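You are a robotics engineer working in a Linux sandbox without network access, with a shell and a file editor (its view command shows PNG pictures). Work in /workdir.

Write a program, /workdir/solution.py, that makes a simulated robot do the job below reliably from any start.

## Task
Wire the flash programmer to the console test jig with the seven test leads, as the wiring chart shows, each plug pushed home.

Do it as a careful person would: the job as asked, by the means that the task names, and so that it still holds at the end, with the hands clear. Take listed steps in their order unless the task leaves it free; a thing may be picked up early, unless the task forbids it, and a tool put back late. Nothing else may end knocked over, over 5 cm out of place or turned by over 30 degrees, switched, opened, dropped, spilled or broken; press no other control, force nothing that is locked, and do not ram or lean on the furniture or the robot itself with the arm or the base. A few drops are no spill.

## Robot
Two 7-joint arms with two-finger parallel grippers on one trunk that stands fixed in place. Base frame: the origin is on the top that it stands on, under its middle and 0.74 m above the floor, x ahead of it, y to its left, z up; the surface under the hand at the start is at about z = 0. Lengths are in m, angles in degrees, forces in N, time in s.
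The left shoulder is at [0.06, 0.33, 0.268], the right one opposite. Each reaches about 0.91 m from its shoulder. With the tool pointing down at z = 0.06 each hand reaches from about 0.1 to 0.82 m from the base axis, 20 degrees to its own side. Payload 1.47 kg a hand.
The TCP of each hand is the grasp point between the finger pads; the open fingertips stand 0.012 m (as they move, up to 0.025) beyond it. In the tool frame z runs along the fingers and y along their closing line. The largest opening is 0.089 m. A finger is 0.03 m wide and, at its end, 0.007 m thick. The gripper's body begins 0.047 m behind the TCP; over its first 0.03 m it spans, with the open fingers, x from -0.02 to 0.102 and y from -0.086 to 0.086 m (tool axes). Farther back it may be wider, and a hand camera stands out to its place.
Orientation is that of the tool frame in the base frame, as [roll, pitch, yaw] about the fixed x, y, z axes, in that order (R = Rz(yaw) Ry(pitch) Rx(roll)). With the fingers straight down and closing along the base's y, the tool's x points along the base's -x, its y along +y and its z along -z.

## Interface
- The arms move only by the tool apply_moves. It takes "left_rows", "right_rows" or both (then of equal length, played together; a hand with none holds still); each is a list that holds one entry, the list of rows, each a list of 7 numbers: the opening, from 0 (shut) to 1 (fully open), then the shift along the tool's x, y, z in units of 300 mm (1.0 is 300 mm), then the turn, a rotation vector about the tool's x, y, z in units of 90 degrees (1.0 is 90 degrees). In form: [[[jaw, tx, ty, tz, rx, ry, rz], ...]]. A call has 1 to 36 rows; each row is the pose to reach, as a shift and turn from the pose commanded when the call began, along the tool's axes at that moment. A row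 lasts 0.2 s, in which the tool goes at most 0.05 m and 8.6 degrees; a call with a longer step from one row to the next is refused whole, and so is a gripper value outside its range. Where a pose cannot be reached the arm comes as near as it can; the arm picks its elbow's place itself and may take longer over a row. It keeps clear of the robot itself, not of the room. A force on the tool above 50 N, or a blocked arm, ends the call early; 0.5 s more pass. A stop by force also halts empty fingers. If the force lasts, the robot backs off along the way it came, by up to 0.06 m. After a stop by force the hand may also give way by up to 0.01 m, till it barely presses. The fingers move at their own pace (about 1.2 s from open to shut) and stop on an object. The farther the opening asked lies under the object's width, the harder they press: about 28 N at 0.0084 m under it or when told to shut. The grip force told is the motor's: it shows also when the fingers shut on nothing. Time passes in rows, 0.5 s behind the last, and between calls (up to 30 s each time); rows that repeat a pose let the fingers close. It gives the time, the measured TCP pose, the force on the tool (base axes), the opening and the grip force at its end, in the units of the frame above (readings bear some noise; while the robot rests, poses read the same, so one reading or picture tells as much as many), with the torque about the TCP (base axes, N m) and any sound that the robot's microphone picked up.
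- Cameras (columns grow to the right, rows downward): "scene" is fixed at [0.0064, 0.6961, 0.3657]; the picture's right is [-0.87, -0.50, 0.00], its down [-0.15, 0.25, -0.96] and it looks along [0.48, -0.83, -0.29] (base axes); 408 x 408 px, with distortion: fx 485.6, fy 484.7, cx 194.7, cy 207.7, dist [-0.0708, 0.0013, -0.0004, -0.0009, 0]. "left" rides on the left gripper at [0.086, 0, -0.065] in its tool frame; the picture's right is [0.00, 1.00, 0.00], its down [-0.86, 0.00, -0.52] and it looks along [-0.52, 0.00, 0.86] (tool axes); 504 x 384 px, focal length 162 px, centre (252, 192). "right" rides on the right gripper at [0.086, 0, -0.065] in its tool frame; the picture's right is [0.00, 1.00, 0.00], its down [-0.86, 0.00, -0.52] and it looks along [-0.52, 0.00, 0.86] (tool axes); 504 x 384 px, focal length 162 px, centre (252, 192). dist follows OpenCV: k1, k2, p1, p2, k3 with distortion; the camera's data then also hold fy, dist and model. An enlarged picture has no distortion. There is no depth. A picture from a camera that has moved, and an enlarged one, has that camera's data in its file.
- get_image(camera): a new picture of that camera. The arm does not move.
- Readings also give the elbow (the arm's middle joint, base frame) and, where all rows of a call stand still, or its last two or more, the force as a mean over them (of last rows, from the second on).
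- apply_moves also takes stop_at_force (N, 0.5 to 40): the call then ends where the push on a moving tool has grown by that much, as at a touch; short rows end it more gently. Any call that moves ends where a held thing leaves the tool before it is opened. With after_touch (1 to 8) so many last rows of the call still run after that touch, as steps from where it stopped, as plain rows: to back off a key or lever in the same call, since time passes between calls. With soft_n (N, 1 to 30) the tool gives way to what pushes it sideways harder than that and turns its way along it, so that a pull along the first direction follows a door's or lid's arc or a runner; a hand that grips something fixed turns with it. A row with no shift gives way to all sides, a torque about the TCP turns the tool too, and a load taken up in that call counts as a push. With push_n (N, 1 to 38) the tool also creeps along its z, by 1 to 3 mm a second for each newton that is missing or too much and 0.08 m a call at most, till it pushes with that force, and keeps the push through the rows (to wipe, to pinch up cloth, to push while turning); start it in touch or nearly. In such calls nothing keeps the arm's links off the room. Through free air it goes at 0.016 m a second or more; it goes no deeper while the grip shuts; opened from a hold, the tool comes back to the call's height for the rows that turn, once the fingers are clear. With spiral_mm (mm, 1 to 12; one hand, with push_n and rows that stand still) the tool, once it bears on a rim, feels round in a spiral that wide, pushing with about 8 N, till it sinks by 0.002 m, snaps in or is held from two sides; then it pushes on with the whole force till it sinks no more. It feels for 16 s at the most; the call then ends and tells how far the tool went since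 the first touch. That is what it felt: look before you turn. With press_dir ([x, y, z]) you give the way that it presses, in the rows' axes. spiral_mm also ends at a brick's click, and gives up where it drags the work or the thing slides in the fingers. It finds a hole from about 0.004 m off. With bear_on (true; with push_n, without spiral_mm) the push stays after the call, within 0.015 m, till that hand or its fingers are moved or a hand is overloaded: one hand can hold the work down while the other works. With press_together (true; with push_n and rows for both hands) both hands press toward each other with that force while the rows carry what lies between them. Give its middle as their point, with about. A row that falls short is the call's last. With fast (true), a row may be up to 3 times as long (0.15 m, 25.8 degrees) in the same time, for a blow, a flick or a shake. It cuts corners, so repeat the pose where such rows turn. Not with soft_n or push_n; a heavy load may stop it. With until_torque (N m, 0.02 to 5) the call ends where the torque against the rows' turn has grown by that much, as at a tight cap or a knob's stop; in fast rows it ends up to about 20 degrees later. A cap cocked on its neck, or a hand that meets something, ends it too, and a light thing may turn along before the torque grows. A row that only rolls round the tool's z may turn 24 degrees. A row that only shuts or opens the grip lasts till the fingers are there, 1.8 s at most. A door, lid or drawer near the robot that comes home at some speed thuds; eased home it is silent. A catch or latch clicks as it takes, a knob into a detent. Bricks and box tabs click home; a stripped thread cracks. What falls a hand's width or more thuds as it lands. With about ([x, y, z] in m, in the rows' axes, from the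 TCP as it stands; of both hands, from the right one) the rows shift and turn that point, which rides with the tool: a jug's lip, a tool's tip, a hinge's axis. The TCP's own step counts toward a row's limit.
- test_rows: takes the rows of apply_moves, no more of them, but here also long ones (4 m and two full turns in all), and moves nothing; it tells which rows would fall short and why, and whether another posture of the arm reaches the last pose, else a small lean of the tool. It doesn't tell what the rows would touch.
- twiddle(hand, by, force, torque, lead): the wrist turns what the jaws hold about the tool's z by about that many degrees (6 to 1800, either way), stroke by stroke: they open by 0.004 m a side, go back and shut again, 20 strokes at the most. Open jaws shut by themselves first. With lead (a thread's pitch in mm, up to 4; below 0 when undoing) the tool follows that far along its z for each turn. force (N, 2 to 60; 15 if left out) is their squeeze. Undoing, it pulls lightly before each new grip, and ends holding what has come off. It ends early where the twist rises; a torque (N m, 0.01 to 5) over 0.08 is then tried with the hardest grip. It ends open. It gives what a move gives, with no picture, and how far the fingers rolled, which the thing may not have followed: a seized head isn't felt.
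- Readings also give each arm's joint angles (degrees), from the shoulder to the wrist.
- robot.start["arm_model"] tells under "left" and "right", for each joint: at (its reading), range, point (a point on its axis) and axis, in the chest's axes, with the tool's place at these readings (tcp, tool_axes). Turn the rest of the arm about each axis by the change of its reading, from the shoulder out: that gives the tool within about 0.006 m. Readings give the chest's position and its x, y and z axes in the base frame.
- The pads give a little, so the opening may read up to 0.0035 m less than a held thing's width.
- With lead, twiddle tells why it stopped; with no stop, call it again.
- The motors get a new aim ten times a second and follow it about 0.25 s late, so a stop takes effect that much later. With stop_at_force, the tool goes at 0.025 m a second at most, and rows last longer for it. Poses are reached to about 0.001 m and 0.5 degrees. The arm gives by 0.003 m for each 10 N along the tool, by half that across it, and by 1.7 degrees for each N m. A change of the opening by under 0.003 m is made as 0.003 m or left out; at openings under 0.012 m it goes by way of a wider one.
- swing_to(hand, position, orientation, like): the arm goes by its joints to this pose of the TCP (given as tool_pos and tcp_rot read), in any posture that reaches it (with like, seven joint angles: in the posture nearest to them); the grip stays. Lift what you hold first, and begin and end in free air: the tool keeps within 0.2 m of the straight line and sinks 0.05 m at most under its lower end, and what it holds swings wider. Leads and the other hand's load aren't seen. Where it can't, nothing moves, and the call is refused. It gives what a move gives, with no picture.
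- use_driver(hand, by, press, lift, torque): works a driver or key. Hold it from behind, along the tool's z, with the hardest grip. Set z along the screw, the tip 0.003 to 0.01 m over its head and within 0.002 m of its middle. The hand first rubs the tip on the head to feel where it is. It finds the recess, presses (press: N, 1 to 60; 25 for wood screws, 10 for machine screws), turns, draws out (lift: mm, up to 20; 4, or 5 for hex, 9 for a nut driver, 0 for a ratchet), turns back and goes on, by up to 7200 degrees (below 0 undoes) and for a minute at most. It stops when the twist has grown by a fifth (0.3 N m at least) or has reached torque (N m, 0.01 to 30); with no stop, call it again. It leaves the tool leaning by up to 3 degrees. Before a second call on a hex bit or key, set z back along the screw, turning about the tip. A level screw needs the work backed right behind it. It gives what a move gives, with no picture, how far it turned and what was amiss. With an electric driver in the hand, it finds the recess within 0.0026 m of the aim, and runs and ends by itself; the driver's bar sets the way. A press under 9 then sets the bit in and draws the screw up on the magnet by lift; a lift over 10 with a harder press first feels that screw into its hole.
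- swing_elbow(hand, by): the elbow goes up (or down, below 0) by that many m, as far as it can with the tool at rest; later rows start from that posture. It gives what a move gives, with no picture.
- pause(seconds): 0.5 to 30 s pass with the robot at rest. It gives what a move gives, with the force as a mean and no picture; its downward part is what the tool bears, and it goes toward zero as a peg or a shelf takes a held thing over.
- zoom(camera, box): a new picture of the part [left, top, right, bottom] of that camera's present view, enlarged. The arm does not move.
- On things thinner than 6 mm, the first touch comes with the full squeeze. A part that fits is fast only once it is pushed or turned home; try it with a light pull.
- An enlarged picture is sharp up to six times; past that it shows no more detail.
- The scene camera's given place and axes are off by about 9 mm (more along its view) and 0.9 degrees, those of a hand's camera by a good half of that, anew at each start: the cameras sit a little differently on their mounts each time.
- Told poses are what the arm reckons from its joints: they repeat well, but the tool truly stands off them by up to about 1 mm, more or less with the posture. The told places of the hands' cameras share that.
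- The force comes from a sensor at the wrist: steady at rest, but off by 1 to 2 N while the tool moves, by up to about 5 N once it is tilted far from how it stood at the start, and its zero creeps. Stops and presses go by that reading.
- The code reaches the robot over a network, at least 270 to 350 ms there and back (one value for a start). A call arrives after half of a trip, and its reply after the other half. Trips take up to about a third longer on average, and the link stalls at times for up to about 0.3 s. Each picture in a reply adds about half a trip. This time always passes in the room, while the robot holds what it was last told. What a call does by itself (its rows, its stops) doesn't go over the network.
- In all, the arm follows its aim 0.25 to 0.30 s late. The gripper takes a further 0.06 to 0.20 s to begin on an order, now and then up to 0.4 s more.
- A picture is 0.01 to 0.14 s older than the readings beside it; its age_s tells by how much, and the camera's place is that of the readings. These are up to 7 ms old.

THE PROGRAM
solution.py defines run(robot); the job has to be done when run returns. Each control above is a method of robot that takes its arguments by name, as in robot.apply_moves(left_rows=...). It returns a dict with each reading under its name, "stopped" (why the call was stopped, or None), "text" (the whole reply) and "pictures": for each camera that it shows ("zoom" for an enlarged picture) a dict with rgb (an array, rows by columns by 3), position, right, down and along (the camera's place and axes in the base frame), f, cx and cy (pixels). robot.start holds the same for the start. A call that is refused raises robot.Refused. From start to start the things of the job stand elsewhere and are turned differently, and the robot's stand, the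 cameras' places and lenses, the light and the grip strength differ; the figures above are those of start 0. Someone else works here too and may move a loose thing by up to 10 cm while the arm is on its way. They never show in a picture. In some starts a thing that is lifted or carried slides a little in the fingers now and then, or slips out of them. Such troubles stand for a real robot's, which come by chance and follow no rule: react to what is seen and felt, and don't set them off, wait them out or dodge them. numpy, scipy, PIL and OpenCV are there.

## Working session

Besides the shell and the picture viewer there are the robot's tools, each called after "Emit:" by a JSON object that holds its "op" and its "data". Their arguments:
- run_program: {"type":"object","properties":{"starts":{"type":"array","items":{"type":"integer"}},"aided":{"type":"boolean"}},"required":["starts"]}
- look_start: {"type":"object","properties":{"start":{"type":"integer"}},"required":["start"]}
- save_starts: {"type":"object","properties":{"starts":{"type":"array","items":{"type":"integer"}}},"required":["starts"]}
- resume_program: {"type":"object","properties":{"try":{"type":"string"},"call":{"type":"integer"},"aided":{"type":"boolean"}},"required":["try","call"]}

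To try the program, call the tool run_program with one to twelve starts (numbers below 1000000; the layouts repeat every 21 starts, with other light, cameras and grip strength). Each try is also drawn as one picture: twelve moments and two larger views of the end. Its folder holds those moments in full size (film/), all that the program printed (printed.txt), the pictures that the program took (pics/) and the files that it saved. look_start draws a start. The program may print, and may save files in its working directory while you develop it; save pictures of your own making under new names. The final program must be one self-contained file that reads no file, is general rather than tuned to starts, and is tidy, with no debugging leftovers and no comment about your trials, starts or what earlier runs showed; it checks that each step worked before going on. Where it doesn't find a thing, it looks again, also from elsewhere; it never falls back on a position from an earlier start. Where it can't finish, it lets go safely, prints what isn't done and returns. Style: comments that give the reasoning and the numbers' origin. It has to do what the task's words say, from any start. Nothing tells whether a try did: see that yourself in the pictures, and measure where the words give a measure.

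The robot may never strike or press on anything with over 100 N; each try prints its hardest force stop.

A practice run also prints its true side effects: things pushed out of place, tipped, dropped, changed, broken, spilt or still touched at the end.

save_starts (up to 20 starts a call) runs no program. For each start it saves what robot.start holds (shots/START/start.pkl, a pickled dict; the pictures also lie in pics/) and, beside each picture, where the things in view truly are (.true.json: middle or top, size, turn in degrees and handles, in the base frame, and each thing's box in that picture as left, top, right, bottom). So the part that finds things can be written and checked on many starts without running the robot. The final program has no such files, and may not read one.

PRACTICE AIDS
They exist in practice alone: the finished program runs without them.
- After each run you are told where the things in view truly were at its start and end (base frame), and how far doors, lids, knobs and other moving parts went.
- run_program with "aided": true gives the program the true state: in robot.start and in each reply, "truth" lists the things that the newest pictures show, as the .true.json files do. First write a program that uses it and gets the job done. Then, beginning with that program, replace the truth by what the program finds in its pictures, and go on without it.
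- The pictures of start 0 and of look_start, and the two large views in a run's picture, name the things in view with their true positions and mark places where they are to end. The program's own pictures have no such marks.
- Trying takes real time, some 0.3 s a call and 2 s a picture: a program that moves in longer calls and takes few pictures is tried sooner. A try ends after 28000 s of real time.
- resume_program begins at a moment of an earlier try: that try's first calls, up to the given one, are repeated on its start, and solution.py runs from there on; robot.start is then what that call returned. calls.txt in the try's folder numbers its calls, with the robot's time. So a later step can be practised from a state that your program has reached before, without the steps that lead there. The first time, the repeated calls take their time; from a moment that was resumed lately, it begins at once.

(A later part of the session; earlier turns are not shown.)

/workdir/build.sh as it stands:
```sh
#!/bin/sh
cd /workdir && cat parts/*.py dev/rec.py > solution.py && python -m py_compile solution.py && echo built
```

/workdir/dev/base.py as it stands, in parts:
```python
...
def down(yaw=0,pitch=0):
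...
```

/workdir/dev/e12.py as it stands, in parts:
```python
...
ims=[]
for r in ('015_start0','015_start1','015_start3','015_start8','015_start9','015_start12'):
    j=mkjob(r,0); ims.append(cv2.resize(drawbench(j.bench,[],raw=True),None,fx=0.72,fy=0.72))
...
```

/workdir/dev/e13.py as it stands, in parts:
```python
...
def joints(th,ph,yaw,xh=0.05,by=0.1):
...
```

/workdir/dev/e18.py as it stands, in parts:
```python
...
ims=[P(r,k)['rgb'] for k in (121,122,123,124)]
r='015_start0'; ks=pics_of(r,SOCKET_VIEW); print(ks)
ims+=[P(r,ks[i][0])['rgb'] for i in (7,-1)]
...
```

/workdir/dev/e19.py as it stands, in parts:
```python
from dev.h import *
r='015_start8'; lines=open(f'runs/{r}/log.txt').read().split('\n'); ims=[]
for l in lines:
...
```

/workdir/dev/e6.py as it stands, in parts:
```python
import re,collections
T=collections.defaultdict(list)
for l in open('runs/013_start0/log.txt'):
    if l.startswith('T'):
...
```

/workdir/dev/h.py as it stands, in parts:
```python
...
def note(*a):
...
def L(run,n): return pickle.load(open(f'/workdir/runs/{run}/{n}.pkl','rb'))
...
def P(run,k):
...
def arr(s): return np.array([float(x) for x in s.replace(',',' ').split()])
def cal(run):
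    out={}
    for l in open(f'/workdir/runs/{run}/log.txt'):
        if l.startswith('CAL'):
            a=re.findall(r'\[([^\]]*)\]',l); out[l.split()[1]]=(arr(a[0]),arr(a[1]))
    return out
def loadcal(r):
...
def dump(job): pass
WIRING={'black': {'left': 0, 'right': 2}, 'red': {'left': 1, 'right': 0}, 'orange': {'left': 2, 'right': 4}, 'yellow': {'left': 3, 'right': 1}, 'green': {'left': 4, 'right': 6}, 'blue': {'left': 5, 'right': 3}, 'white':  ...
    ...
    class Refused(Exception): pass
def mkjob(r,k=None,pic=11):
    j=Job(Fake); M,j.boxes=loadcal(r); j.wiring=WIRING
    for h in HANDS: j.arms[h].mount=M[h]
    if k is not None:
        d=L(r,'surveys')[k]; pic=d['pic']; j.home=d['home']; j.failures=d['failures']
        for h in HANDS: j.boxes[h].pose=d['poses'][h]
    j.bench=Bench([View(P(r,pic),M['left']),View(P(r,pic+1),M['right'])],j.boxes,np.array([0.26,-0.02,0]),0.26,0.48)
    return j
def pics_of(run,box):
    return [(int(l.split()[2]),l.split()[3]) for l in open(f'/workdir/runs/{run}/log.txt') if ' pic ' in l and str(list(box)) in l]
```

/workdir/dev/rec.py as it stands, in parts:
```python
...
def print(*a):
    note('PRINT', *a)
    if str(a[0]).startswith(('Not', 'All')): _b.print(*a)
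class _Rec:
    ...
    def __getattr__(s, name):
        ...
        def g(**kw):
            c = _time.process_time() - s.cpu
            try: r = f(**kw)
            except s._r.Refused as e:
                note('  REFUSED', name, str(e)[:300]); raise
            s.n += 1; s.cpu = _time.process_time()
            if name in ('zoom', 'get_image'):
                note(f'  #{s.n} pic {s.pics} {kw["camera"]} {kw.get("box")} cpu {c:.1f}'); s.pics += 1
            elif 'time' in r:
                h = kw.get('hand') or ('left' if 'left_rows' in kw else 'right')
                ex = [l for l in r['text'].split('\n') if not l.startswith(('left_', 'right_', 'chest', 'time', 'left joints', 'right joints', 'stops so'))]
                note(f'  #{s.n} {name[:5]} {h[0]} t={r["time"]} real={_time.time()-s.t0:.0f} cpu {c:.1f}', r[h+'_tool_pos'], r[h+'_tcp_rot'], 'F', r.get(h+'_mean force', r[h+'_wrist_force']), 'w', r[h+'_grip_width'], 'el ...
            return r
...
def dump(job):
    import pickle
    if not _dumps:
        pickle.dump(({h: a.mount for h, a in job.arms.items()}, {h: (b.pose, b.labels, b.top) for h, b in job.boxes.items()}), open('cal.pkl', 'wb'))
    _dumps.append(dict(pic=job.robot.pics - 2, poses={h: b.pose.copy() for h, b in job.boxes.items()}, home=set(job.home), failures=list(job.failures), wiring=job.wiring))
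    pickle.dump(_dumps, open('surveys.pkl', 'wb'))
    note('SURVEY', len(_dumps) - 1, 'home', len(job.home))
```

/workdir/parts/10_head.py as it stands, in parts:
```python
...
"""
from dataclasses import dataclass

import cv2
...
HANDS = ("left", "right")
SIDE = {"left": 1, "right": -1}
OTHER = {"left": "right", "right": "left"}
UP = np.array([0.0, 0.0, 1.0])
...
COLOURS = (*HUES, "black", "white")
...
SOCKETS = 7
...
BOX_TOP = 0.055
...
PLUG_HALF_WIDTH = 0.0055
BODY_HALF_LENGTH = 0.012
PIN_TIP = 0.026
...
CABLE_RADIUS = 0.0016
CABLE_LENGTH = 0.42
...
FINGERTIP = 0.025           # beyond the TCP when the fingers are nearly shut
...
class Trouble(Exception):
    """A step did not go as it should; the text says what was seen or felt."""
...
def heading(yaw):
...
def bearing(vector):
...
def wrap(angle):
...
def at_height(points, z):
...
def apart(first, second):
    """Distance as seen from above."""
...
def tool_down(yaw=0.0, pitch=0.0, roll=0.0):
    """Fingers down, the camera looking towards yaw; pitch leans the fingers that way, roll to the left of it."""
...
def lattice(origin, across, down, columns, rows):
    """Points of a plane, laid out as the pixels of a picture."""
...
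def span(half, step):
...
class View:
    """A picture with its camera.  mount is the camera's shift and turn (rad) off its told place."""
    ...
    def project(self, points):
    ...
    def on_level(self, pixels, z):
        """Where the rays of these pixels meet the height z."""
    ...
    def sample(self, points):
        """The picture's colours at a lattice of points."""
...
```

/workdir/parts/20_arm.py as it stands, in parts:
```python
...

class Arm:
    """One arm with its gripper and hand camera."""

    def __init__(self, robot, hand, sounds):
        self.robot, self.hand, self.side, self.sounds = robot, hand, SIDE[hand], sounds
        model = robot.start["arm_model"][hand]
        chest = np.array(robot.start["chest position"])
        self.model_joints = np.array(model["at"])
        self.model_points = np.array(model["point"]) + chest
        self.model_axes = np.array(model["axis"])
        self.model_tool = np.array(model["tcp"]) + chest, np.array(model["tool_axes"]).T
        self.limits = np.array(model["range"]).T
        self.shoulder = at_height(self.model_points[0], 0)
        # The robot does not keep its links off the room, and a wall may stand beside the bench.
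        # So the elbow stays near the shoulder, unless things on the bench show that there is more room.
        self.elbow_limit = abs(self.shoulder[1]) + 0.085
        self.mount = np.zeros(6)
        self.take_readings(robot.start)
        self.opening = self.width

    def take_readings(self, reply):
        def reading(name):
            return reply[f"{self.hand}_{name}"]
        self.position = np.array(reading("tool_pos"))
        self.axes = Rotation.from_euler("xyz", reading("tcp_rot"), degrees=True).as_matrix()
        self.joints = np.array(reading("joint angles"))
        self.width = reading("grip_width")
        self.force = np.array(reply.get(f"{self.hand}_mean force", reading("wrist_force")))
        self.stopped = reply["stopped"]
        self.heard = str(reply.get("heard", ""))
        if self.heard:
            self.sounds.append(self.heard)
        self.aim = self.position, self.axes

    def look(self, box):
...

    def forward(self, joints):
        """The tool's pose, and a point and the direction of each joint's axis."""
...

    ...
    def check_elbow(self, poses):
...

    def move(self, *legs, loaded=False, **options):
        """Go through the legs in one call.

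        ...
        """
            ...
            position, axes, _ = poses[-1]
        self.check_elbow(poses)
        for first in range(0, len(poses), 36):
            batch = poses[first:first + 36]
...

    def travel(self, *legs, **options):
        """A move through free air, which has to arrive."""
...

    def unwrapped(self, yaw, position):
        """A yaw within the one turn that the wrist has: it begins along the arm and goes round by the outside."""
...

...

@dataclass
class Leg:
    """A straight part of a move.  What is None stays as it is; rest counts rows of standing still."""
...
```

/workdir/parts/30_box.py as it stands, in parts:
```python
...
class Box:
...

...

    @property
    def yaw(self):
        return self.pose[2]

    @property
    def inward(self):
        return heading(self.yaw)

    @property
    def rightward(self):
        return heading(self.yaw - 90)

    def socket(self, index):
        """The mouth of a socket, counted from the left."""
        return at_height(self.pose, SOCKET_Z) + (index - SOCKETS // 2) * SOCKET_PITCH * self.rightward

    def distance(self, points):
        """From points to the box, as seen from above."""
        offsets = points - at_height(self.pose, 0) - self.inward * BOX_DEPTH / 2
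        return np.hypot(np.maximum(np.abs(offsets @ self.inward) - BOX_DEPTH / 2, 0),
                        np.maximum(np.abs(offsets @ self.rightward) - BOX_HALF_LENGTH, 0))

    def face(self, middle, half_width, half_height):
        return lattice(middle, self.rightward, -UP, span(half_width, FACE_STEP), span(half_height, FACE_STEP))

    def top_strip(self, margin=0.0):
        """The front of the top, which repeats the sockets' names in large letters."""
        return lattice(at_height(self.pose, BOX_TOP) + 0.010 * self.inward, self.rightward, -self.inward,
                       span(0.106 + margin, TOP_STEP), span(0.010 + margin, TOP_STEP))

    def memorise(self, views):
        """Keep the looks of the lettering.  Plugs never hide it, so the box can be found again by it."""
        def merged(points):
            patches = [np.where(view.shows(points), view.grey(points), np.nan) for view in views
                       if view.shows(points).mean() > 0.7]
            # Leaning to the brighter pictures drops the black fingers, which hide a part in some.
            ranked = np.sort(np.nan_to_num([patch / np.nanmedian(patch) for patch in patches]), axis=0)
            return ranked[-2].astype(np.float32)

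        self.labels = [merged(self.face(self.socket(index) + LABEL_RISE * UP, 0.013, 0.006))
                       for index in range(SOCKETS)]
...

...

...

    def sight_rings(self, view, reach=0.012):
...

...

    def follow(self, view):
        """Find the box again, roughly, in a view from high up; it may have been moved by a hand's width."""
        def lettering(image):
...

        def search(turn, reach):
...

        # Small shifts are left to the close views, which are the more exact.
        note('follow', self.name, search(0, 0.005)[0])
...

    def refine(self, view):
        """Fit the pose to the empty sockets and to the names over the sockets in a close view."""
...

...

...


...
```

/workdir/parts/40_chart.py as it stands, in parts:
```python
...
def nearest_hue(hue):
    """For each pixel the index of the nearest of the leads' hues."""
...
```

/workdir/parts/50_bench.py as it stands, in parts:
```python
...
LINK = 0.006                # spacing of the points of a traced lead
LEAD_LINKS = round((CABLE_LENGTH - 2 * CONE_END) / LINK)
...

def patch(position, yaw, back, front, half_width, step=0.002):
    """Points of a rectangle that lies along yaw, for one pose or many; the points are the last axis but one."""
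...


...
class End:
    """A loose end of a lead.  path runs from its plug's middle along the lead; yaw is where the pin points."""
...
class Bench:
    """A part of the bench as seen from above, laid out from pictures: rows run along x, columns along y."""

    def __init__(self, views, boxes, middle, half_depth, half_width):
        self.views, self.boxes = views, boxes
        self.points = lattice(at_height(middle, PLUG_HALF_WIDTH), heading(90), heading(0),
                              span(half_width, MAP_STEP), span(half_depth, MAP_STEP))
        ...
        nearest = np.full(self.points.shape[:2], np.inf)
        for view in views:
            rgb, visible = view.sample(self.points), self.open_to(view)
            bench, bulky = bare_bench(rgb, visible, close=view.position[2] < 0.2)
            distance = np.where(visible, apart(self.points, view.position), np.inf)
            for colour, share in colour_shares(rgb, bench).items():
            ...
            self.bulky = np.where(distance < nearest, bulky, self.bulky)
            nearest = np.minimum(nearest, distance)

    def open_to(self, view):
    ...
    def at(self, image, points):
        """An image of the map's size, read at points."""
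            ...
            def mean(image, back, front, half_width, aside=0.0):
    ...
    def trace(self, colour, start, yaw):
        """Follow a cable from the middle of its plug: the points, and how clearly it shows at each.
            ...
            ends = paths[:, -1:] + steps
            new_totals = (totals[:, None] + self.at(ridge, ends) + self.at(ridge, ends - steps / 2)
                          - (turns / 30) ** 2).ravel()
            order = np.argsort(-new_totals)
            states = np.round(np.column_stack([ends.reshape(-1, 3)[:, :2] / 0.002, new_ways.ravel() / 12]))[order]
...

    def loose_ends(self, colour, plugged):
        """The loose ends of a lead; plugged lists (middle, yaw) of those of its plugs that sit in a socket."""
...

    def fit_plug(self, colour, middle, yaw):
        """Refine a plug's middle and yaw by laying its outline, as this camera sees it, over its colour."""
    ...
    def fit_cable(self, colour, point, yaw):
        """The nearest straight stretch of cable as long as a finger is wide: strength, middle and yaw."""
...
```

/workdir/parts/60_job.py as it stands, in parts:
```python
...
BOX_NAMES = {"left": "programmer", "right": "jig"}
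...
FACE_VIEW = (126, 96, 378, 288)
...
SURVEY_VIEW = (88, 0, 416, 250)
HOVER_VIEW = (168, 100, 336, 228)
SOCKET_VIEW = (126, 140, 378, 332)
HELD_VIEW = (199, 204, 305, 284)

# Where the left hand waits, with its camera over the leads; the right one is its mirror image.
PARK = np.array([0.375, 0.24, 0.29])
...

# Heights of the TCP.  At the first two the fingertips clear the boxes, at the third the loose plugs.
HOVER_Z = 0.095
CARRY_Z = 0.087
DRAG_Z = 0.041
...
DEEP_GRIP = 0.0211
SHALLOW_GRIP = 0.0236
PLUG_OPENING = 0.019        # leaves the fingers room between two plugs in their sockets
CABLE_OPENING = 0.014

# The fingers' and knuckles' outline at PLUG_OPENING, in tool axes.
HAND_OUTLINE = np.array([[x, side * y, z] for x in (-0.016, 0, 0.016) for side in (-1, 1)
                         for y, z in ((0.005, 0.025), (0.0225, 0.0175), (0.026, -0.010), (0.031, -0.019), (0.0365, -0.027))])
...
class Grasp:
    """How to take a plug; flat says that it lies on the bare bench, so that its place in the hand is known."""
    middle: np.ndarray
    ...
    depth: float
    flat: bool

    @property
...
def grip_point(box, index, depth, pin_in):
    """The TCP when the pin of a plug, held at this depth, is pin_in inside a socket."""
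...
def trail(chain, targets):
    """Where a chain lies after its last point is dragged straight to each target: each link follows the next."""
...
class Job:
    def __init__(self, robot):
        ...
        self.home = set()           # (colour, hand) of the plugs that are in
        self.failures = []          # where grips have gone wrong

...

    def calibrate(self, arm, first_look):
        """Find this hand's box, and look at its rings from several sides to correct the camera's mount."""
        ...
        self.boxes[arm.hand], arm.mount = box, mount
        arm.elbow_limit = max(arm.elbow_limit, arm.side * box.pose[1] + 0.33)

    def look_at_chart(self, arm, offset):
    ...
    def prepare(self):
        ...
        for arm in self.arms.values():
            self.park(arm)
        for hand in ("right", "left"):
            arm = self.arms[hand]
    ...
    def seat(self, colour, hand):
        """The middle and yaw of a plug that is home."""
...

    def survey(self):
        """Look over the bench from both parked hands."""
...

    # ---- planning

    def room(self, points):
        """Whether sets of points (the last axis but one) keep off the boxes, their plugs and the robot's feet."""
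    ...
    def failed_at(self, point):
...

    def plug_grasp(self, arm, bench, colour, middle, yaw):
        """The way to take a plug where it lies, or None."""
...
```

View /workdir/view/a.png

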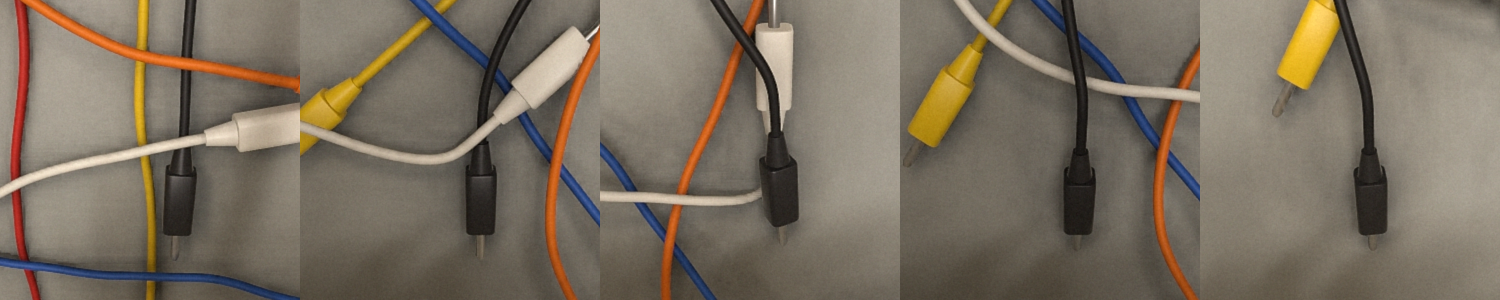

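```bash
cd /workdir && cp -r parts /tmp/parts_015 && cat > /tmp/ed.py <<'E'
import sys; sys.path.insert(0,'/workdir')
from dev.sub import *
sub(A,'''class Arm:
    """One arm''','''# Joint angles of three postures; the same angles give mirror images on the two arms.
# Parked, the elbow is up and the camera overlooks the hand's half of the bench.
PARKED = np.array([17.0, -16, -3, 121, 3, 90, -166])
# With the wrist turned over, its 76 mm offset points at the shoulder instead of away from it,
# so the hand gets nearer to the arm's foot.  By way of the halfway posture the hand stays high.
HALF_TURNED = np.array([0.0, -15, 12, 140, -85, 0, -70])
TURNED_OVER = np.array([-45.0, -14, 58, 142, -163, -45, 40])
# The yaws that the last joint allows, counted outwards from the line from shoulder to hand, with the
# wrist plain and turned over.  Beyond them the robot would swing its elbow out, where a wall may stand.
WRIST_RANGES = {False: (8, 230), True: (-130, 190)}


class Arm:
    """One arm''')
cut(A,'        self.limits = np.array(model["range"]).T','        self.mount =','        self.shoulder = at_height(self.model_points[0], 0)\n')
cut(A,'    def forward(self, joints):','    def move(self','')
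sub(A,'        self.check_elbow(poses)\n','')
sub(A,'''        self.heard = str(reply.get("heard", ""))
        if self.heard:
            self.sounds.append(self.heard)
''','''        self.sounds += re.findall(r"snap|pop", str(reply.get("heard", "")))
''')
cut(A,'    def unwrapped(self','@dataclass\nclass Leg','''    @property
    def turned_over(self):
        return bool(self.joints[5] < 5)

    def wrist_turn(self, yaw, position, turned_over):
        """A yaw as the wrist counts it."""
        middle = np.mean(WRIST_RANGES[turned_over])
        return middle + wrap(self.side * (yaw - bearing(position - self.shoulder)) - middle)

    def reach(self, points, turned_over):
        """How far points lie inside the part of the bench where this hand works with its fingers down.

        The bounds were taken with test_rows.  Turned over, the elbow nears the trunk as the hand goes inboard.
        """
        radius, inboard = apart(points, self.shoulder), -self.side * bearing(points - self.shoulder)
        nearest, farthest = (np.interp(inboard, [30, 80], [0.152, 0.21]), 0.55) if turned_over else (0.23, 0.6)
        return np.minimum.reduce([radius - nearest, farthest - radius, self.side * points[..., 1] + 0.08, points[..., 0] - 0.11])

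    def best_reach(self, points):
        return np.maximum(self.reach(points, False), self.reach(points, True))

    def can_reach(self, positions, yaws, turned_over):
        least, most = WRIST_RANGES[turned_over]
        turns = self.wrist_turn(yaws, positions, turned_over)
        return (self.reach(positions, turned_over) > 0) & (least < turns) & (turns < most)

    def way_to(self, position, yaw, step=0.045):
        """Legs to a pose with the fingers down, turning the way round that the wrist can."""
        start = at_height(self.position, max(self.position[2], position[2]))
        halfway = (start + position) / 2
        turn = (self.wrist_turn(bearing(-self.axes[:, 0]), start, self.turned_over)
                + self.wrist_turn(yaw, position, self.turned_over)) / 2
        return (Leg(start, step=step), Leg(halfway, tool_down(bearing(halfway - self.shoulder) + self.side * turn), step=step),
                Leg(position, tool_down(yaw), step=step, rest=1))

    def pose_at(self, joints):
        """The tool's position and axes at these joint angles."""
        turns = Rotation.from_rotvec(self.model_axes * np.radians(joints - self.model_joints)[:, None]).as_matrix()
        turn, shift = np.eye(3), np.zeros(3)
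        for step, point in zip(turns, self.model_points):
            shift, turn = shift + turn @ (point - step @ point), turn @ step
        return turn @ self.model_tool[0] + shift, turn @ self.model_tool[1]

    def swing(self, joints):
        position, axes = self.pose_at(joints)
        angles = Rotation.from_matrix(axes).as_euler("xyz", degrees=True)
        self.take_readings(self.robot.swing_to(hand=self.hand, position=position.tolist(), orientation=angles.tolist(),
                                               like=joints.tolist()))
        if self.stopped:
            raise Trouble(self.stopped)

    def get_ready(self, *poses):
        """Turn the parked wrist over, unless it reaches these (position, yaw) as it is; the first counts most."""
        plain, turned = ([self.can_reach(*pose, turned_over) for pose in poses] for turned_over in (False, True))
        if turned > plain:
            self.swing(HALF_TURNED)
            self.swing(TURNED_OVER)

    def park(self):
        if np.abs(self.joints - PARKED).max() < 6:
            return
        if self.position[2] < 0.125:
            self.move(Leg(at_height(self.position, 0.14), step=0.025))
        if self.turned_over:
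            if self.position[2] < 0.2:      # from far out the swing would sag
                self.move(Leg(at_height(self.pose_at(PARKED)[0], 0.14)))
            self.swing(HALF_TURNED)
        self.swing(PARKED)


''')
sub(H,'from dataclasses import dataclass\n','import re\nfrom dataclasses import dataclass\n')

# ---- bench
sub(N,'''            new_totals = (totals[:, None] + self.at(ridge, ends) + self.at(ridge, ends - steps / 2)
                          - (turns / 30) ** 2).ravel()
''','''            fresh = apart(ends[:, :, None], paths[:, None, :-2]).min(-1) > LINK     # going back gains nothing
            new_totals = (totals[:, None] + fresh * (self.at(ridge, ends) + self.at(ridge, ends - steps / 2))
                          - (turns / 30) ** 2).ravel()
''')
cut(N,'    def loose_ends(self','    def fit_plug(self','''    def as_mapped(self, point):
        """Where a point above the bench appears in this map."""
        view = min(self.views, key=lambda view: apart(view.position, point))
        return view.on_level(view.project(point), PLUG_HALF_WIDTH)

    def loose_ends(self, colour, plugged):
        """The loose ends of a lead; plugged lists (middle, yaw) of those of its plugs that sit in a socket."""
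        plugged = [(self.as_mapped(middle), yaw) for middle, yaw in plugged]
        plugs = [plug for plug in self.plugs(colour) if all(apart(plug[1], middle) > 0.02 for middle, _ in plugged)][:7]
        rated = []
        for score, middle, yaw in plugs:
            path, strength = self.trace(colour, middle, yaw)
            shown = np.mean(strength[4:40] > 0.25)
            # A true plug has a cable that leads away from it, best of all to the other plug.
            meets = any(apart(path[-1], other[-2]) < 0.05 < apart(middle, other[-2]) for other in plugs + plugged)
            note('   cand', colour, score, middle, yaw, shown, meets)
            if shown > 0.4 and apart(path[:40][strength[:40] > 0.25], middle).max() > 0.09:
                rated.append((score + shown / 2 + meets / 2, End(colour, path, yaw, True)))
        ends = [end for _, end in sorted(rated, key=lambda entry: -entry[0])][:2 - len(plugged)]
        if len(ends) + len(plugged) == 1:
            # A hidden plug is traced from the other one; past the last that shows, the cable runs straight on.
            path, _ = self.trace(colour, *(plugged[0] if plugged else (ends[0].position, ends[0].yaw)))
            ends.append(End(colour, path[::-1], bearing(path[-1] - path[-3]), False))
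        return ends

''')
E
python /tmp/ed.py; grep -n "heard" runs/015_start12/log.txt | grep -o "\['.*" | sort | uniq -c | cut -c1-200
```

```text
      4 ['heard: pop']
      7 ['heard: snap']
```

```bash
cd /workdir && cat > /tmp/ed.py <<'E'
import sys; sys.path.insert(0,'/workdir')
from dev.sub import *
# ---- box
sub(B,'''Find the box again, roughly, in a view from high up; it may have been moved by a hand's width.''','''Find the box again in a view from above; it may have been moved by a hand's width.''')
cut(B,'        # Small shifts are left','    def refine(self','''        score, pose = max((search(turn, 0.012) for turn in span(3, 0.5)), key=lambda entry: entry[0])
        note('follow', self.name, score, pose - self.pose)
        if score < 0.58:        # in its place the lettering scores 0.65 and more
            far_score, far_pose = max((search(turn, 0.13) for turn in span(36, 1.5)), key=lambda entry: entry[0])
            note('MOVED?', self.name, far_score, far_pose - self.pose)
            pose = far_pose if far_score > max(0.55, score + 0.1) else self.pose
        self.pose = pose

    def standing_out(self, view, index):
        """From straight above: how well a plug's outline fits in front of a socket, and how far it is from home."""
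        out = np.arange(0.001, 0.05, 0.0005)
        rgb = view.sample(lattice(self.socket(index) + 0.003 * UP, self.rightward, -self.inward, span(0.011, 0.0005), out))
        beside = np.median(rgb[:, [0, 1, -2, -1]], axis=(0, 1))
        contrast = np.median(rgb[(out > 0.015) & (out < 0.023), 16:-16], axis=(0, 1)) - beside
        widths = np.clip((rgb - beside) @ contrast / max(contrast @ contrast, 100) * 2 - 0.4, 0, 1).sum(1)
        gaps = np.arange(-0.003, 0.014, 0.0005)
        # Pin, body, cone and cable: their widths against the distance from the body's front, in mm.
        outlines = [np.interp((out - gap) * 1000, [0, 0.5, 24, 24.5, 34, 34.5], [2, 12, 12, 8, 4.8, 3.2]) for gap in gaps]
        fits = np.corrcoef(widths + 1e-3 * out, outlines)[0, 1:]
        return fits.max(), gaps[fits.argmax()]

''')
sub(N,'''def patch(position''','''def name_colour(rgb, bench):
    """The lead's colour that the better lit half of these pixels has."""
    pixels = rgb.reshape(-1, 3)
    lit = np.median(pixels[pixels.max(1) >= np.median(pixels.max(1))], axis=0)
    hue, saturation, value = cv2.cvtColor((lit / bench).astype(np.float32)[None, None], cv2.COLOR_RGB2HSV)[0, 0]
    note('colour', hue, saturation, value)
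    if saturation > 0.35 and saturation * value > 0.15:
        return COLOURS[nearest_hue(hue)]
    return "white" if value > 0.5 else "black"


def patch(position''')
sub(N,'''    """A part of the bench as seen from above, laid out from pictures: rows run along x, columns along y."""
''','''    """A part of the bench as seen from above, laid out from pictures: rows run along x, columns along y.

    Of two views the nearer counts.  A third one goes before them, so that cables which hang in the air show unbroken.
    """
''')
sub(N,'''        for view in views:
            rgb, visible''','''        self.source = np.zeros(self.points.shape[:2], np.uint8)
        for number, view in enumerate(views):
            rgb, visible''')
sub(N,"np.where(visible, apart(self.points, view.position), np.inf)","np.where(visible, apart(self.points, view.position) * (number < 2), np.inf)")
sub(N,'''            nearest = np.minimum(nearest, distance)
''','''            self.source[distance < nearest] = number
            nearest = np.minimum(nearest, distance)
''')
sub(N,'''        view = min(self.views, key=lambda view: apart(view.position, point))
''','''        view = self.views[self.at(self.source, point[None])[0]]
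''')
# ---- job
sub(J,'HELD_VIEW = (199, 204, 305, 284)\n','TOP_VIEW = (102, 0, 402, 229)\n')
cut(J,'# Where the left hand waits','# Heights of the TCP','')
sub(J,'''How to take a plug; flat says that it lies on the bare bench, so that its place in the hand is known.''','''How to take a plug that lies on the bench.''')
sub(J,'    flat: bool\n','')
cut(J,'        self.failures = []','    def calibrate','''        self.ajar = {}              # how far those stand out that are only partly in
        self.failures = []          # where grips have gone wrong
        self.troubles = Counter()   # and how often each lead has given trouble

    # ---- getting to know the scene

''')
sub(H,'import re\n','import re\nfrom collections import Counter\n')
sub(J,'        arm.elbow_limit = max(arm.elbow_limit, arm.side * box.pose[1] + 0.33)\n','')
sub(J,'''            self.park(arm)
        for hand in ("right"''','''            arm.park()
        for hand in ("right"''')
sub(J,'''0.31)])
            self.park(arm)''','''0.31)])
            arm.park()''')
cut(J,'    def survey(self):','    # ---- planning','''    def map_bench(self, views):
        self.bench = Bench(views, self.boxes, np.array([0.26, -0.02, 0]), 0.26, 0.48)
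        dump(self)

    def survey(self):
        """Look over the bench from both parked hands."""
        views = [self.arms[hand].look(SURVEY_VIEW) for hand in HANDS]
        for hand, view in zip(HANDS, views):
            self.boxes[hand].follow(view)
            self.arms[hand].bench_colour = np.median(view.rgb, axis=(0, 1))
        self.map_bench(views)

    def survey_from(self, x, z):
        """Add a look from over the middle of the bench."""
        y = np.mean([box.pose[1] for box in self.boxes.values()])
        arm = self.arms["left" if y > 0 else "right"]
        arm.move(Leg(np.array([x, y, z]), rest=1))
        view = arm.look(SURVEY_VIEW)
        arm.park()
        self.map_bench([*self.bench.views[:2], view])

''')
sub(A,'''        self.mount = np.zeros(6)
''','''        self.mount, self.bench_colour = np.zeros(6), None
''')
cut(J,'    def plug_grasp(self',None,'''    def plug_grasp(self, arm, end, bold):
        """The way to take a plug where it lies, or None; bold also tries one that other leads hem in."""
        bench, middle, yaw = self.bench, end.position, end.yaw
        clearance = bench.clearance(end.colour, np.array([middle + PIN_TIP * heading(yaw), middle - 0.045 * heading(yaw)]))

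        def gap(back, front, half_width):
            return bench.at(clearance, patch(middle, yaw, back, front, half_width, 0.001)).min()

        thick = ndimage.minimum_filter(clearance == 0, 7).astype(np.float32)
        crowded = bench.at(thick, patch(middle, yaw, -0.026, 0.012, 0.022)).max() > 0
        covered = gap(-0.02, 0.008, 0.001) == 0
        depth = DEEP_GRIP if gap(-0.024, 0.009, 0.017) > 0 else SHALLOW_GRIP
        if bold or not (covered or crowded or self.failed_at(middle) >= 2):
            for roll in (0, 10, -10):       # leaning the hand away gets it nearer to a box
                grasp = Grasp(middle, yaw, roll, SHALLOW_GRIP if roll else depth)
                if (any(arm.can_reach(grasp.tcp, yaw, turned_over) for turned_over in WRIST_RANGES)
                        and self.room(grasp.tcp + HAND_OUTLINE @ grasp.axes.T)):
                    return grasp
        note('NOGRASP', end.colour, middle, 'covered' * int(covered), 'crowded' * int(crowded), 'reach' * int(arm.best_reach(middle) < 0))
        return None

    def places(self, arm, turned_over, colour, cable):
        """A grid of places to which a hand may bring a lead that has this much cable up to its other end."""
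        points = self.bench.points[::10, ::10].reshape(-1, 3)
        good = (arm.reach(points, turned_over) > 0.005) & (np.abs(points[:, 1]) < 0.4)
        good &= ~ndimage.maximum_filter(self.bench.bulky[::10, ::10], 9).ravel()
        for hand, box in self.boxes.items():
            good &= (box.distance(points) > 0.075) & (points[:, 0] < box.pose[0])
            good &= SIDE[hand] * (points[:, 1] - box.pose[1]) < 0.21       # the leads' own part of the bench
            if (colour, hand) in self.home:
                good &= apart(points, self.seat(colour, hand)[0]) < cable - 0.03
        return points[good]

    def rate_places(self, arm, clearance, middles, yaws):
        """How well plugs would lie at these poses for a hand to take them; 1 is the best.

        Other leads close behind a plug count too: they lift its cable and tip it onto its pin.
        """
        def free(back, front, enough):
            return np.minimum(self.bench.at(clearance, patch(middles, yaws, back, front, 0, 0.008)).min(-1) / enough, 1)

        rating = 0.75 * free(-0.024, 0.016, 0.02) + 0.25 * free(-0.064, -0.032, 0.008)
        rating -= 30 * np.maximum(0.025 - arm.best_reach(middles), 0)
        for box in self.boxes.values():
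            rating -= 30 * np.maximum(0.07 - box.distance(middles), 0)
        return rating

    def plan_draw(self, end, taker):
        """Where to pinch a cable and drag it, for its plug to come to lie well for the hand taker.

        Returns (arm, point, yaw, target), or None.
        """
        bench, plans = self.bench, []
        clearance = bench.clearance(end.colour, end.path)
        for index in range(9, LEAD_LINKS - 30, 3):
            point, yaw = end.path[index], bearing(end.path[index - 2] - end.path[index + 2])
            arm = max(self.arms.values(), key=lambda arm: min(arm.best_reach(point), 0.01) + 0.001 * (arm is taker))
            turned_over = bool(arm.reach(point, False) <= 0)
            gap = bench.at(clearance, patch(point, yaw, -0.017, 0.017, 0)).min()
            shown = bench.at(bench.shares[end.colour], end.path[index - 2:index + 3]).min()
            hand = at_height(point, FINGERTIP) + HAND_OUTLINE @ tool_down(yaw).T
            targets = self.places(arm, turned_over, end.colour, (LEAD_LINKS - index) * LINK)
            # A cable can be pulled, but hardly pushed.
            targets = targets[(apart(targets, point) > 0.04) & (apart(targets, point) < 0.2)
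                              & (np.abs(wrap(bearing(point - targets) - yaw)) < 95)
                              & (arm.reach((targets + point) / 2, turned_over) > 0)]
            if arm.best_reach(point) < 0 or gap < 0.005 or shown < 0.2 or not self.room(hand) or not len(targets):
                continue
            chains = trail(end.path[np.r_[0, 6:index + 1:3]], targets)
            ratings = (self.rate_places(taker, clearance, chains[:, 0], bearing(chains[:, 0] - chains[:, 1]))
                       + 2 * min(gap / 0.016, 1) - 2 * apart(targets, point) - 2 * index * LINK - self.failed_at(point))
            plans.append((ratings.max(), (arm, point, yaw, targets[ratings.argmax()])))
            note('   plan', index, gap, ratings.max(), targets[ratings.argmax()], chains[ratings.argmax(), 0])
        return max(plans, key=lambda plan: plan[0])[1] if plans else None

    def loose_leads(self):
        """For each unfinished lead its (end, hand) pairs.

        Leads near the boxes come first, before others hang over them; one that keeps failing waits a round.
        """
        def nearness(pair):
            return pair[0].position[0] if pair[0].seen else 0.3

        leads = []
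        for colour in COLOURS:
            hands = [hand for hand in HANDS if (colour, hand) not in self.home]
            if hands and self.troubles[colour] < 12:
                ends = self.bench.loose_ends(colour, [self.seat(colour, hand) for hand in HANDS if hand not in hands])
                pairs = zip(sorted(ends, key=lambda end: -end.position[1]), hands)
                leads += [sorted(pairs, key=nearness, reverse=True)] * bool(ends)
        return sorted(leads, key=lambda lead: (self.troubles[lead[0][0].colour] // 4, -nearness(lead[0])))

    def first_step(self, unseen_too, bold=False):
        """The most urgent step that the map allows, as (method, arm, place, ..., colour), or None."""
        for lead in self.loose_leads():
            for end, hand in lead:
                grasp = end.seen and self.plug_grasp(self.arms[hand], end, bold)
                if grasp:
                    return self.connect, self.arms[hand], end.position, grasp, end.colour
            for end, hand in sorted(lead, key=lambda pair: not pair[0].seen):
                if not (end.seen or unseen_too):
                    note('UNSEEN', end.colour)
                    return None
                plan = self.plan_draw(end, self.arms[hand])
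                if plan:
                    note('seen' if end.seen else 'unseen')
                    return self.draw, *plan, end.colour
        return None

    def next_step(self):
        """Look, if need be from several places, and choose what to do."""
        if self.ajar:
            (colour, hand), gap = self.ajar.popitem()
            return self.push_again, self.arms[hand], self.seat(colour, hand)[0], gap, colour
        self.survey()
        step = self.first_step(unseen_too=False)
        for x, z in ((0.375, 0.29), (0.30, 0.22), (0.40, 0.18)):
            if step is None:
                self.survey_from(x, z)
                step = self.first_step(unseen_too=True)
        return step or self.first_step(unseen_too=True, bold=True)

    # ---- handling

    def hover(self, arm, point, yaw, opening):
        """A close look at a point of the bench, with the hand ready to come down on it."""
        legs = arm.way_to(at_height(point + 0.008 * heading(yaw), HOVER_Z), yaw)
        legs[1].opening = opening
        arm.travel(*legs[1:])
        return Bench([arm.look(HOVER_VIEW)], self.boxes, point, 0.08, 0.08)

    def lower(self, arm, position, axes=None):
        """Come straight down, slowly enough to stop at whatever is in the way."""
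        arm.move(Leg(at_height(position, arm.position[2] - 0.005), axes), Leg(position, step=0.005, rest=1), stop_at_force=8)
        if np.linalg.norm(arm.position - position) > 0.0045:
            raise Trouble(f"the {arm.hand} hand met something on its way down")

    def grip(self, arm, least, most):
        arm.move(Leg(opening=0.0, rest=2), loaded=True)
        if not least < arm.width < most:
            raise Trouble(f"the {arm.hand} fingers shut to {arm.width * 1000:.1f} mm")

    def let_go(self, arm):
        """Take the load off, open and rise."""
        arm.carrying = False
        arm.move(Leg(arm.position, arm.axes, rest=1), Leg(opening=PLUG_OPENING, rest=1),
                 Leg(arm.position + 0.02 * UP, step=0.01), Leg(at_height(arm.position, max(arm.position[2], 0.14))),
                 loaded=True)

    def draw(self, arm, point, yaw, target, colour):
        """Pinch a cable and drag it, so that its plug comes out into the open."""
        turned_over = bool(arm.reach(point, False) <= 0)
        least, most = WRIST_RANGES[turned_over]
        bend = wrap(bearing(point - target) - yaw)
        # The fingers grip as well either way round, so the wrist can keep to the middle of its range.
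        yaw += 180 * (abs(arm.wrist_turn(yaw, point, turned_over) - (least + most) / 2) > 90)
        arm.get_ready((point, yaw))
        close = self.hover(arm, point, yaw, CABLE_OPENING)
        strength, point, yaw = close.fit_cable(colour, point, yaw)
        note('cable', strength, point, yaw)
        if strength < 0.45:
            raise Trouble(f"the {colour} cable is no longer there")
        point = close.views[0].on_level(close.views[0].project(point), CABLE_RADIUS)
        self.lower(arm, at_height(point, FINGERTIP), tool_down(yaw))
        self.grip(arm, 0.001, 0.005)
        turn = np.clip(arm.wrist_turn(yaw + bend, target, turned_over), least + 10, most - 10)
        last_yaw = bearing(target - arm.shoulder) + arm.side * turn
        # At about 8 N a taut lead would pull its other plug out, or the box along.
        arm.move(*arm.way_to(at_height(target, DRAG_Z), last_yaw, step=0.008), Leg(at_height(target, DRAG_Z - 0.006)),
                 stop_at_force=3.5)
        if arm.stopped:
            raise Trouble(f"the {colour} lead did not come along")
        self.let_go(arm)

    def pick(self, arm, grasp, colour):
        close = self.hover(arm, grasp.middle, grasp.yaw, PLUG_OPENING)
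        plugs = [plug for plug in close.plugs(colour) if apart(plug[1], grasp.middle) < 0.015 and plug[0] > 0.4]
        note('hover', plugs)
        if not plugs:
            raise Trouble(f"the {colour} plug is no longer there")
        # The survey, which has traced the cable, is the surer about which end is the pin.
        turn = (plugs[0][2] - grasp.yaw + 90) % 180 - 90
        grasp.middle, grasp.yaw = close.fit_plug(colour, plugs[0][1], grasp.yaw + turn)
        note('fit', grasp.middle, grasp.yaw)
        self.lower(arm, grasp.tcp, grasp.axes)
        self.grip(arm, *PLUG_WIDTHS)
        arm.carrying = True

    def put_down(self, arm, colour):
        """Lay the held plug on a bare spot near by, drawing its cable out straight behind it."""
        clearance = self.bench.clearance(colour, np.array([arm.position, arm.position + 0.04 * arm.axes[:, 0]]))
        places = self.places(arm, arm.turned_over, colour, CABLE_LENGTH)
        yaws = arm.side * np.arange(45.0, 136, 15)[:, None]
        ratings = (self.rate_places(arm, clearance, places, yaws) + arm.can_reach(places, yaws, arm.turned_over)
                   - 2 * apart(places, arm.position) + arm.side * places[:, 1] - np.abs(yaws - arm.side * 80) / 400)
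        turn, place = np.unravel_index(ratings.argmax(), ratings.shape)
        spot = Grasp(places[place], yaws[turn, 0], 0, SHALLOW_GRIP)
        note('put down', spot.middle, spot.yaw, ratings.max())
        arm.travel(*arm.way_to(at_height(spot.tcp - 0.02 * heading(spot.yaw), CARRY_Z), spot.yaw, step=0.02),
                   Leg(spot.tcp + 0.015 * UP, step=0.02))
        arm.move(Leg(spot.tcp, step=0.005), stop_at_force=5)
        self.let_go(arm)

    def connect(self, arm, middle, grasp, colour):
        """Take a plug and push it home."""
        box, index = self.boxes[arm.hand], self.wiring[colour][arm.hand]
        arm.get_ready((grasp.tcp, grasp.yaw), (grip_point(box, index, 0, 0), box.yaw))
        self.pick(arm, grasp, colour)
        view = self.approach(arm, box, index)
        held = lattice(arm.position + (grasp.depth - 0.003) * arm.axes[:, 2], arm.axes[:, 1], arm.axes[:, 0],
                       span(0.002, 0.0005), span(0.013, 0.0005))
        if name_colour(view.sample(held), arm.bench_colour) != colour:
            raise Trouble(f"the plug in the {arm.hand} hand does not look {colour}")
        self.enter(arm, box, index, grasp.depth)
        self.push_in(arm, colour, grip_point(box, index, grasp.depth, 0))

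    def push_again(self, arm, middle, gap, colour):
        """Take a plug that stands out of its socket, and push it home."""
        box, index = self.boxes[arm.hand], self.wiring[colour][arm.hand]
        arm.get_ready((middle, box.yaw))
        arm.move(Leg(opening=PLUG_OPENING))
        self.approach(arm, box, index)
        self.lower(arm, grip_point(box, index, DEEP_GRIP, PIN_TIP - BODY_HALF_LENGTH - gap), tool_down(box.yaw))
        self.grip(arm, *PLUG_WIDTHS)
        arm.carrying = True
        self.push_in(arm, colour, grip_point(box, index, DEEP_GRIP, 0))

    def approach(self, arm, box, index):
        """Go over the place in front of a socket and find the box anew from there."""
        arm.travel(*arm.way_to(at_height(grip_point(box, index, 0, -0.012), CARRY_Z), box.yaw, step=0.02))
        view = arm.look(SOCKET_VIEW)
        box.refine(view)
        return view

    def enter(self, arm, box, index, depth):
        """Feel the held plug's pin into its socket, up to where the spring contact begins, some 6 mm in."""
        def tcp(pin_in, rise=0.0):
            return grip_point(box, index, depth + rise, pin_in)

        def probe(rise):
            back = arm.position - ((arm.position - tcp(-0.005)) @ box.inward) * box.inward
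            if arm.stopped:
                arm.move(Leg(back, step=0.005), loaded=True)
            arm.move(Leg(tcp(-0.004, rise), step=0.005), Leg(tcp(0.0085, rise), step=0.002, rest=2), stop_at_force=9)
            note('entry', index, rise, (arm.position - tcp(0)) @ box.inward, (arm.position - tcp(0)) @ box.rightward, (arm.position - tcp(0))[2], arm.force)
            return (arm.position - tcp(0)) @ box.inward

        self.lower(arm, tcp(-0.007, 0.001), tool_down(box.yaw))
        # The fingers centre the plug sideways, but it may sit higher or lower between them.
        reached = {}
        for rise in (0.001, 0.004, -0.002, -0.005, 0.007, -0.008):
            reached[rise] = probe(rise)
            if reached[rise] > min(0.0042, min(reached.values()) + 0.003):
                return
            arm.move(Leg(tcp(-0.005, rise), step=0.005), loaded=True)
        if probe(max(reached, key=reached.get)) < min(reached.values()) + 0.002:
            arm.move(Leg(tcp(-0.012), step=0.005), loaded=True)
            raise Trouble(f"the pin did not find its socket in the {box.name}")

    def push_in(self, arm, colour, mouth):
        """Push a plug home while the other hand holds the box.  mouth is the TCP with the pin's tip at the socket."""
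        box, index, holder = self.boxes[arm.hand], self.wiring[colour][arm.hand], self.arms[OTHER[arm.hand]]
        try:
            self.hold(holder, box, index)
            self.push(arm, box, index, mouth)
            self.home.add((colour, arm.hand))
            arm.carrying = False
            arm.move(Leg(opening=PLUG_OPENING), loaded=True)
        finally:
            if arm.carrying:
                arm.move(Leg(arm.position - 0.022 * box.inward, tool_down(box.yaw), step=0.004), loaded=True)
            self.release(holder, box)
        self.let_go(arm)

    def hold(self, arm, box, index):
        """Press a box onto the bench with the shut fingers; on its own it slides sooner than a plug goes in.

        The hand leans far to its own side, with its camera uppermost, which leaves 2 cm both to the plugging
        hand and to the chart.  It keeps to the box's inner third, since the jig carries a circuit board beyond it.
        """
        inboard = -arm.side * box.rightward
        beside = (box.socket(index) - box.socket(SOCKETS // 2)) @ inboard + 0.085
        axes = tool_down(box.yaw + arm.side * 71, -52)
        touch = (at_height(box.pose, BOX_TOP) + np.clip(beside, 0.05, 0.1) * inboard
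                 + np.interp(beside, [0.11, 0.15], [0.032, 0.06]) * box.inward)
        spot = touch - axes @ [-0.016, 0, FINGERTIP] + 0.004 * UP
        arm.travel(Leg(spot + 0.085 * inboard + 0.04 * UP, axes, 0.0), Leg(spot + 0.01 * UP, step=0.025),
                   Leg(spot, step=0.006, rest=1))
        # Under load the arm gives outwards, so pressing a little towards its shoulder makes the push upright.
        way = 0.4 * heading(bearing(arm.shoulder - spot)) - UP
        arm.move(Leg(rest=10), push_n=27, press_dir=(way / np.linalg.norm(way) @ arm.axes).tolist(), bear_on=True)
        note('hold', arm.position - spot, arm.force, np.round(arm.joints))
        if arm.stopped or arm.force[2] < 12 or arm.position[2] < spot[2] - 0.015:
            raise Trouble(f"the {arm.hand} hand could not hold the {box.name}")

    def release(self, arm, box):
        """Take the holding hand back by the way it came."""
        above = arm.position + 0.02 * UP
        arm.move(Leg(above, step=0.01), Leg(above - 0.085 * arm.side * box.rightward + 0.025 * UP, step=0.03),
                 Leg(*arm.pose_at(PARKED), rest=1))

    def push(self, arm, box, index, mouth):
        """Push till the plug snaps in, at about 14 N.

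        The arm acts as a spring of 1.7 N per mm, so aiming beyond the seat sets the force.  As it gives, it also
        bears down on the plug, unless the aim rises by 0.4 of that way.  A plug that sits askew in the fingers
        jams; it is rocked about the socket, first the way that its pin's height suggests.
        """
        start = arm.position + (0.0105 - (arm.position - mouth) @ box.inward) * box.inward
        pitches = (9, 18, -8) if start[2] > mouth[2] - 0.0005 else (-6, -12, 9)
        heard = len(self.sounds)
        for pitch, beyond in ((0, 0.010), (0, 0.014), *((pitch, 0.012) for pitch in pitches)):
            axes = tool_down(box.yaw, pitch)
            aim = box.socket(index) + axes @ tool_down(box.yaw).T @ (start - box.socket(index))
            arm.move(Leg(aim + beyond * (box.inward + 0.4 * UP), axes, step=0.002, rest=2), loaded=True)
            note('push', pitch, beyond, (arm.position - mouth) @ box.inward, arm.force, 'T' * arm.turned_over, ' '.join(self.sounds[heard:]))
            if "snap" in self.sounds[heard:] or arm.stopped:
                break
        arm.move(Leg(arm.position - 0.001 * box.inward, step=0.004, rest=2), loaded=True)
        note('eased', (arm.position - mouth) @ box.inward, arm.force)
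        if self.sounds[heard:][-1:] != ["snap"]:
            raise Trouble(f"the plug did not snap into the {box.name}")

    def recover(self, arm, colour):
        """Free the hand after a step has failed, without dropping a plug."""
        if arm.carrying and arm.width > 0.002:
            try:
                return self.put_down(arm, colour)
            except (Trouble, self.robot.Refused) as trouble:
                print(f"While laying the {colour} plug down: {trouble}")
        self.let_go(arm)

    def inspect(self, arm):
        """Check the plugs of this hand's box: aslant for sockets that are empty, from above for plugs that stand out."""
        box = self.boxes[arm.hand]
        box.follow(arm.look(SURVEY_VIEW))
        arm.travel(Leg(at_height(box.pose, 0.135) + 0.07 * box.inward, tool_down(0), 0.0, rest=1))
        top = arm.look(TOP_VIEW)
        box.follow(top)
        arm.travel(Leg(at_height(box.pose, 0.11), rest=1))
        empty = [index for index, _, _ in box.sight_rings(arm.look(FACE_VIEW), 0.004)]
        arm.park()
        for colour in COLOURS:
            plug, index = (colour, arm.hand), self.wiring[colour][arm.hand]
            fit, gap = box.standing_out(top, index)
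            note('inspect', plug, plug in self.home, index in empty, fit, gap)
            if plug in self.home and (index in empty or fit < 0.4):
                print(f"The {colour} plug has come out of the {box.name}.")
                self.home.remove(plug)
            elif plug in self.home and gap > 0.0035:
                print(f"The {colour} plug stands out of the {box.name}.")
                self.home.remove(plug)
                self.ajar[plug] = gap

    def work(self):
        self.prepare()
        for _ in range(34):
            if len(self.home) == len(HANDS) * SOCKETS or "pop" in self.sounds:
                self.sounds.clear()
                for arm in self.arms.values():
                    self.inspect(arm)
            step = len(self.home) < len(HANDS) * SOCKETS and self.next_step()
            if not step:
                return
            method, arm, place, *details = step
            note('STEP', method.__name__, arm.hand, place, details)
            try:
                method(arm, place, *details)
            except (Trouble, self.robot.Refused) as trouble:
                print(f"Trying again: {trouble}")
                self.failures.append(place)
                self.troubles[details[-1]] += 1
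                self.recover(arm, details[-1])
            arm.park()
            self.arms[OTHER[arm.hand]].park()


def run(robot):
    job = Job(robot)
    try:
        job.work()
    except (Trouble, robot.Refused) as trouble:
        print(f"Stopped: {trouble}")
    missing = [f"{colour} in the {BOX_NAMES[hand]}" for colour in COLOURS for hand in HANDS if (colour, hand) not in job.home]
    print(f"Not done: {', '.join(missing)}" if missing else "All fourteen plugs are home.")
''')
sub(J,'''            back = arm.position - ((arm.position - tcp(-0.005)) @ box.inward) * box.inward
            if arm.stopped:
                arm.move(Leg(back, step=0.005), loaded=True)
''','')
sub(J,'CABLE_OPENING = 0.014\n','CABLE_OPENING = 0.014\nPLUG_WIDTHS = 0.0095, 0.0122    # what the opening reads with one plug\'s body between the pads\n')
sub(A,'        self.opening = self.width\n','        self.opening, self.carrying = self.width, False\n')
R='/workdir/dev/rec.py'
sub(R,"pic=job.robot.pics - 2,","pic=job.robot.pics - 2, n=len(job.bench.views), troubles=dict(job.troubles),")
sub(R,"'j7', r[h+'_joint angles'][6],","'j', [round(x) for x in r[h+'_joint angles'][4:]],")
sub(R,"    note('SURVEY', len(_dumps) - 1, 'home', len(job.home))","    note('SURVEY', len(_dumps) - 1, 'h', len(job.home))")
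sub(R,"    if str(a[0]).startswith(('Not', 'All')): _b.print(*a)","    if str(a[0]).startswith(('Not', 'All')): _b.print(a[0][:60])")
Hh='/workdir/dev/h.py'
cut(Hh,'def mkjob','def pics_of','''def mkjob(r,k=0):
    j=Job(Fake); M,j.boxes=loadcal(r); j.wiring=WIRING
    for h in HANDS: j.arms[h].mount=M[h]
    D=L(r,'surveys'); d=D[k]; j.home=d['home']; j.failures=d['failures']; j.troubles.update(d.get('troubles',{}))
    for h in HANDS: j.boxes[h].pose=d['poses'][h]
    k0=k
    while D[k0].get('n',2)==3: k0-=1
    pic=D[k0]['pic']; views=[View(P(r,pic),M['left']),View(P(r,pic+1),M['right'])]
    for h,v in zip(HANDS,views): j.arms[h].bench_colour=np.median(v.rgb,axis=(0,1))
    if k0!=k: views.append(View(P(r,d['pic']+1),M['left' if sum(p[1] for p in d['poses'].values())>0 else 'right']))
    j.map_bench(views)
    return j
''')
E
python /tmp/ed.py && ./build.sh && cat > dev/e20.py <<'E'
from dev.h import *
import dev.h as hh
from dev.e8 import hand
from scipy.spatial import cKDTree
for r in ('015_start0','015_start1','015_start3','015_start8','015_start9','015_start12'):
    for k in (0,4,9):
        t=time.time(); j=mkjob(r,k); s=j.first_step(False); print(r,k,s and (s[0].__name__,s[1].hand,s[2],s[-1]),round(time.time()-t,1))
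# held colours
for r in sorted(glob.glob('runs/01[45]_*')):
    r=r[5:]; j=mkjob(r,0); out=[]
    for l in open(f'runs/{r}/log.txt'):
        if l.startswith('STEP'): col=l.split("'")[-2]; dep=0.0236 if '0.0236' in l else 0.0211
        if ' apply ' in l: last=l
        if ' pic ' in l and str(list(SOCKET_VIEW)) in l:
            arm=j.arms[l.split()[3]]; a=re.findall(r'\[([^\]]*)\]',last); arm.position=arr(a[0]); arm.axes=Rotation.from_euler('xyz',arr(a[1]),degrees=True).as_matrix()
            try: v=View(P(r,int(l.split()[2])),arm.mount)
            except Exception: continue
            held = lattice(arm.position + (dep - 0.003) * arm.axes[:, 2], arm.axes[:, 1], arm.axes[:, 0], span(0.002, 0.0005), span(0.013, 0.0005))
            hh.note=lambda *a: out.append(col[:3]+':%.0f,%.2f,%.2f'%a[1:]) if a[0]=='colour' else 0
            c=name_colour(v.sample(held),arm.bench_colour)
            if c!=col: out.append('WRONG')
    print(r,' '.join(sorted(set(out))))
E
python -m dev.e20
```

```text
built
015_start0 0 ('connect', 'left', array([0.408 , 0.132 , 0.0055]), 'orange') 2.9
015_start0 4 ('connect', 'right', array([ 0.3646, -0.342 ,  0.0055]), 'blue') 2.7
015_start0 9 ('connect', 'left', array([0.2842, 0.2389, 0.0055]), 'red') 3.1
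015_start1 0 ('connect', 'left', array([0.4172, 0.232 , 0.0055]), 'blue') 5.0
015_start1 4 ('connect', 'right', array([ 0.3828, -0.092 ,  0.0055]), 'orange') 5.1
015_start1 9 ('connect', 'left', array([0.3798, 0.221 , 0.0055]), 'black') 4.7
015_start3 0 ('connect', 'left', array([0.364 , 0.193 , 0.0055]), 'orange') 5.1Traceback (most recent call last):
  File "<frozen runpy>", line 203, in _run_module_as_main
  File "<frozen runpy>", line 88, in _run_code
  File "/workdir/dev/e20.py", line 7, in <module>
    t=time.time(); j=mkjob(r,k); s=j.first_step(False); print(r,k,s and (s[0].__name__,s[1].hand,s[2],s[-1]),round(time.time()-t,1))
                     ~~~~~^^^^^
  File "/workdir/dev/h.py", line 47, in mkjob
    D=L(r,'surveys'); d=D[k]; j.home=d['home']; j.failures=d['failures']; j.troubles.update(d.get('troubles',{}))
                        ~^^^
IndexError: list index out of range
```

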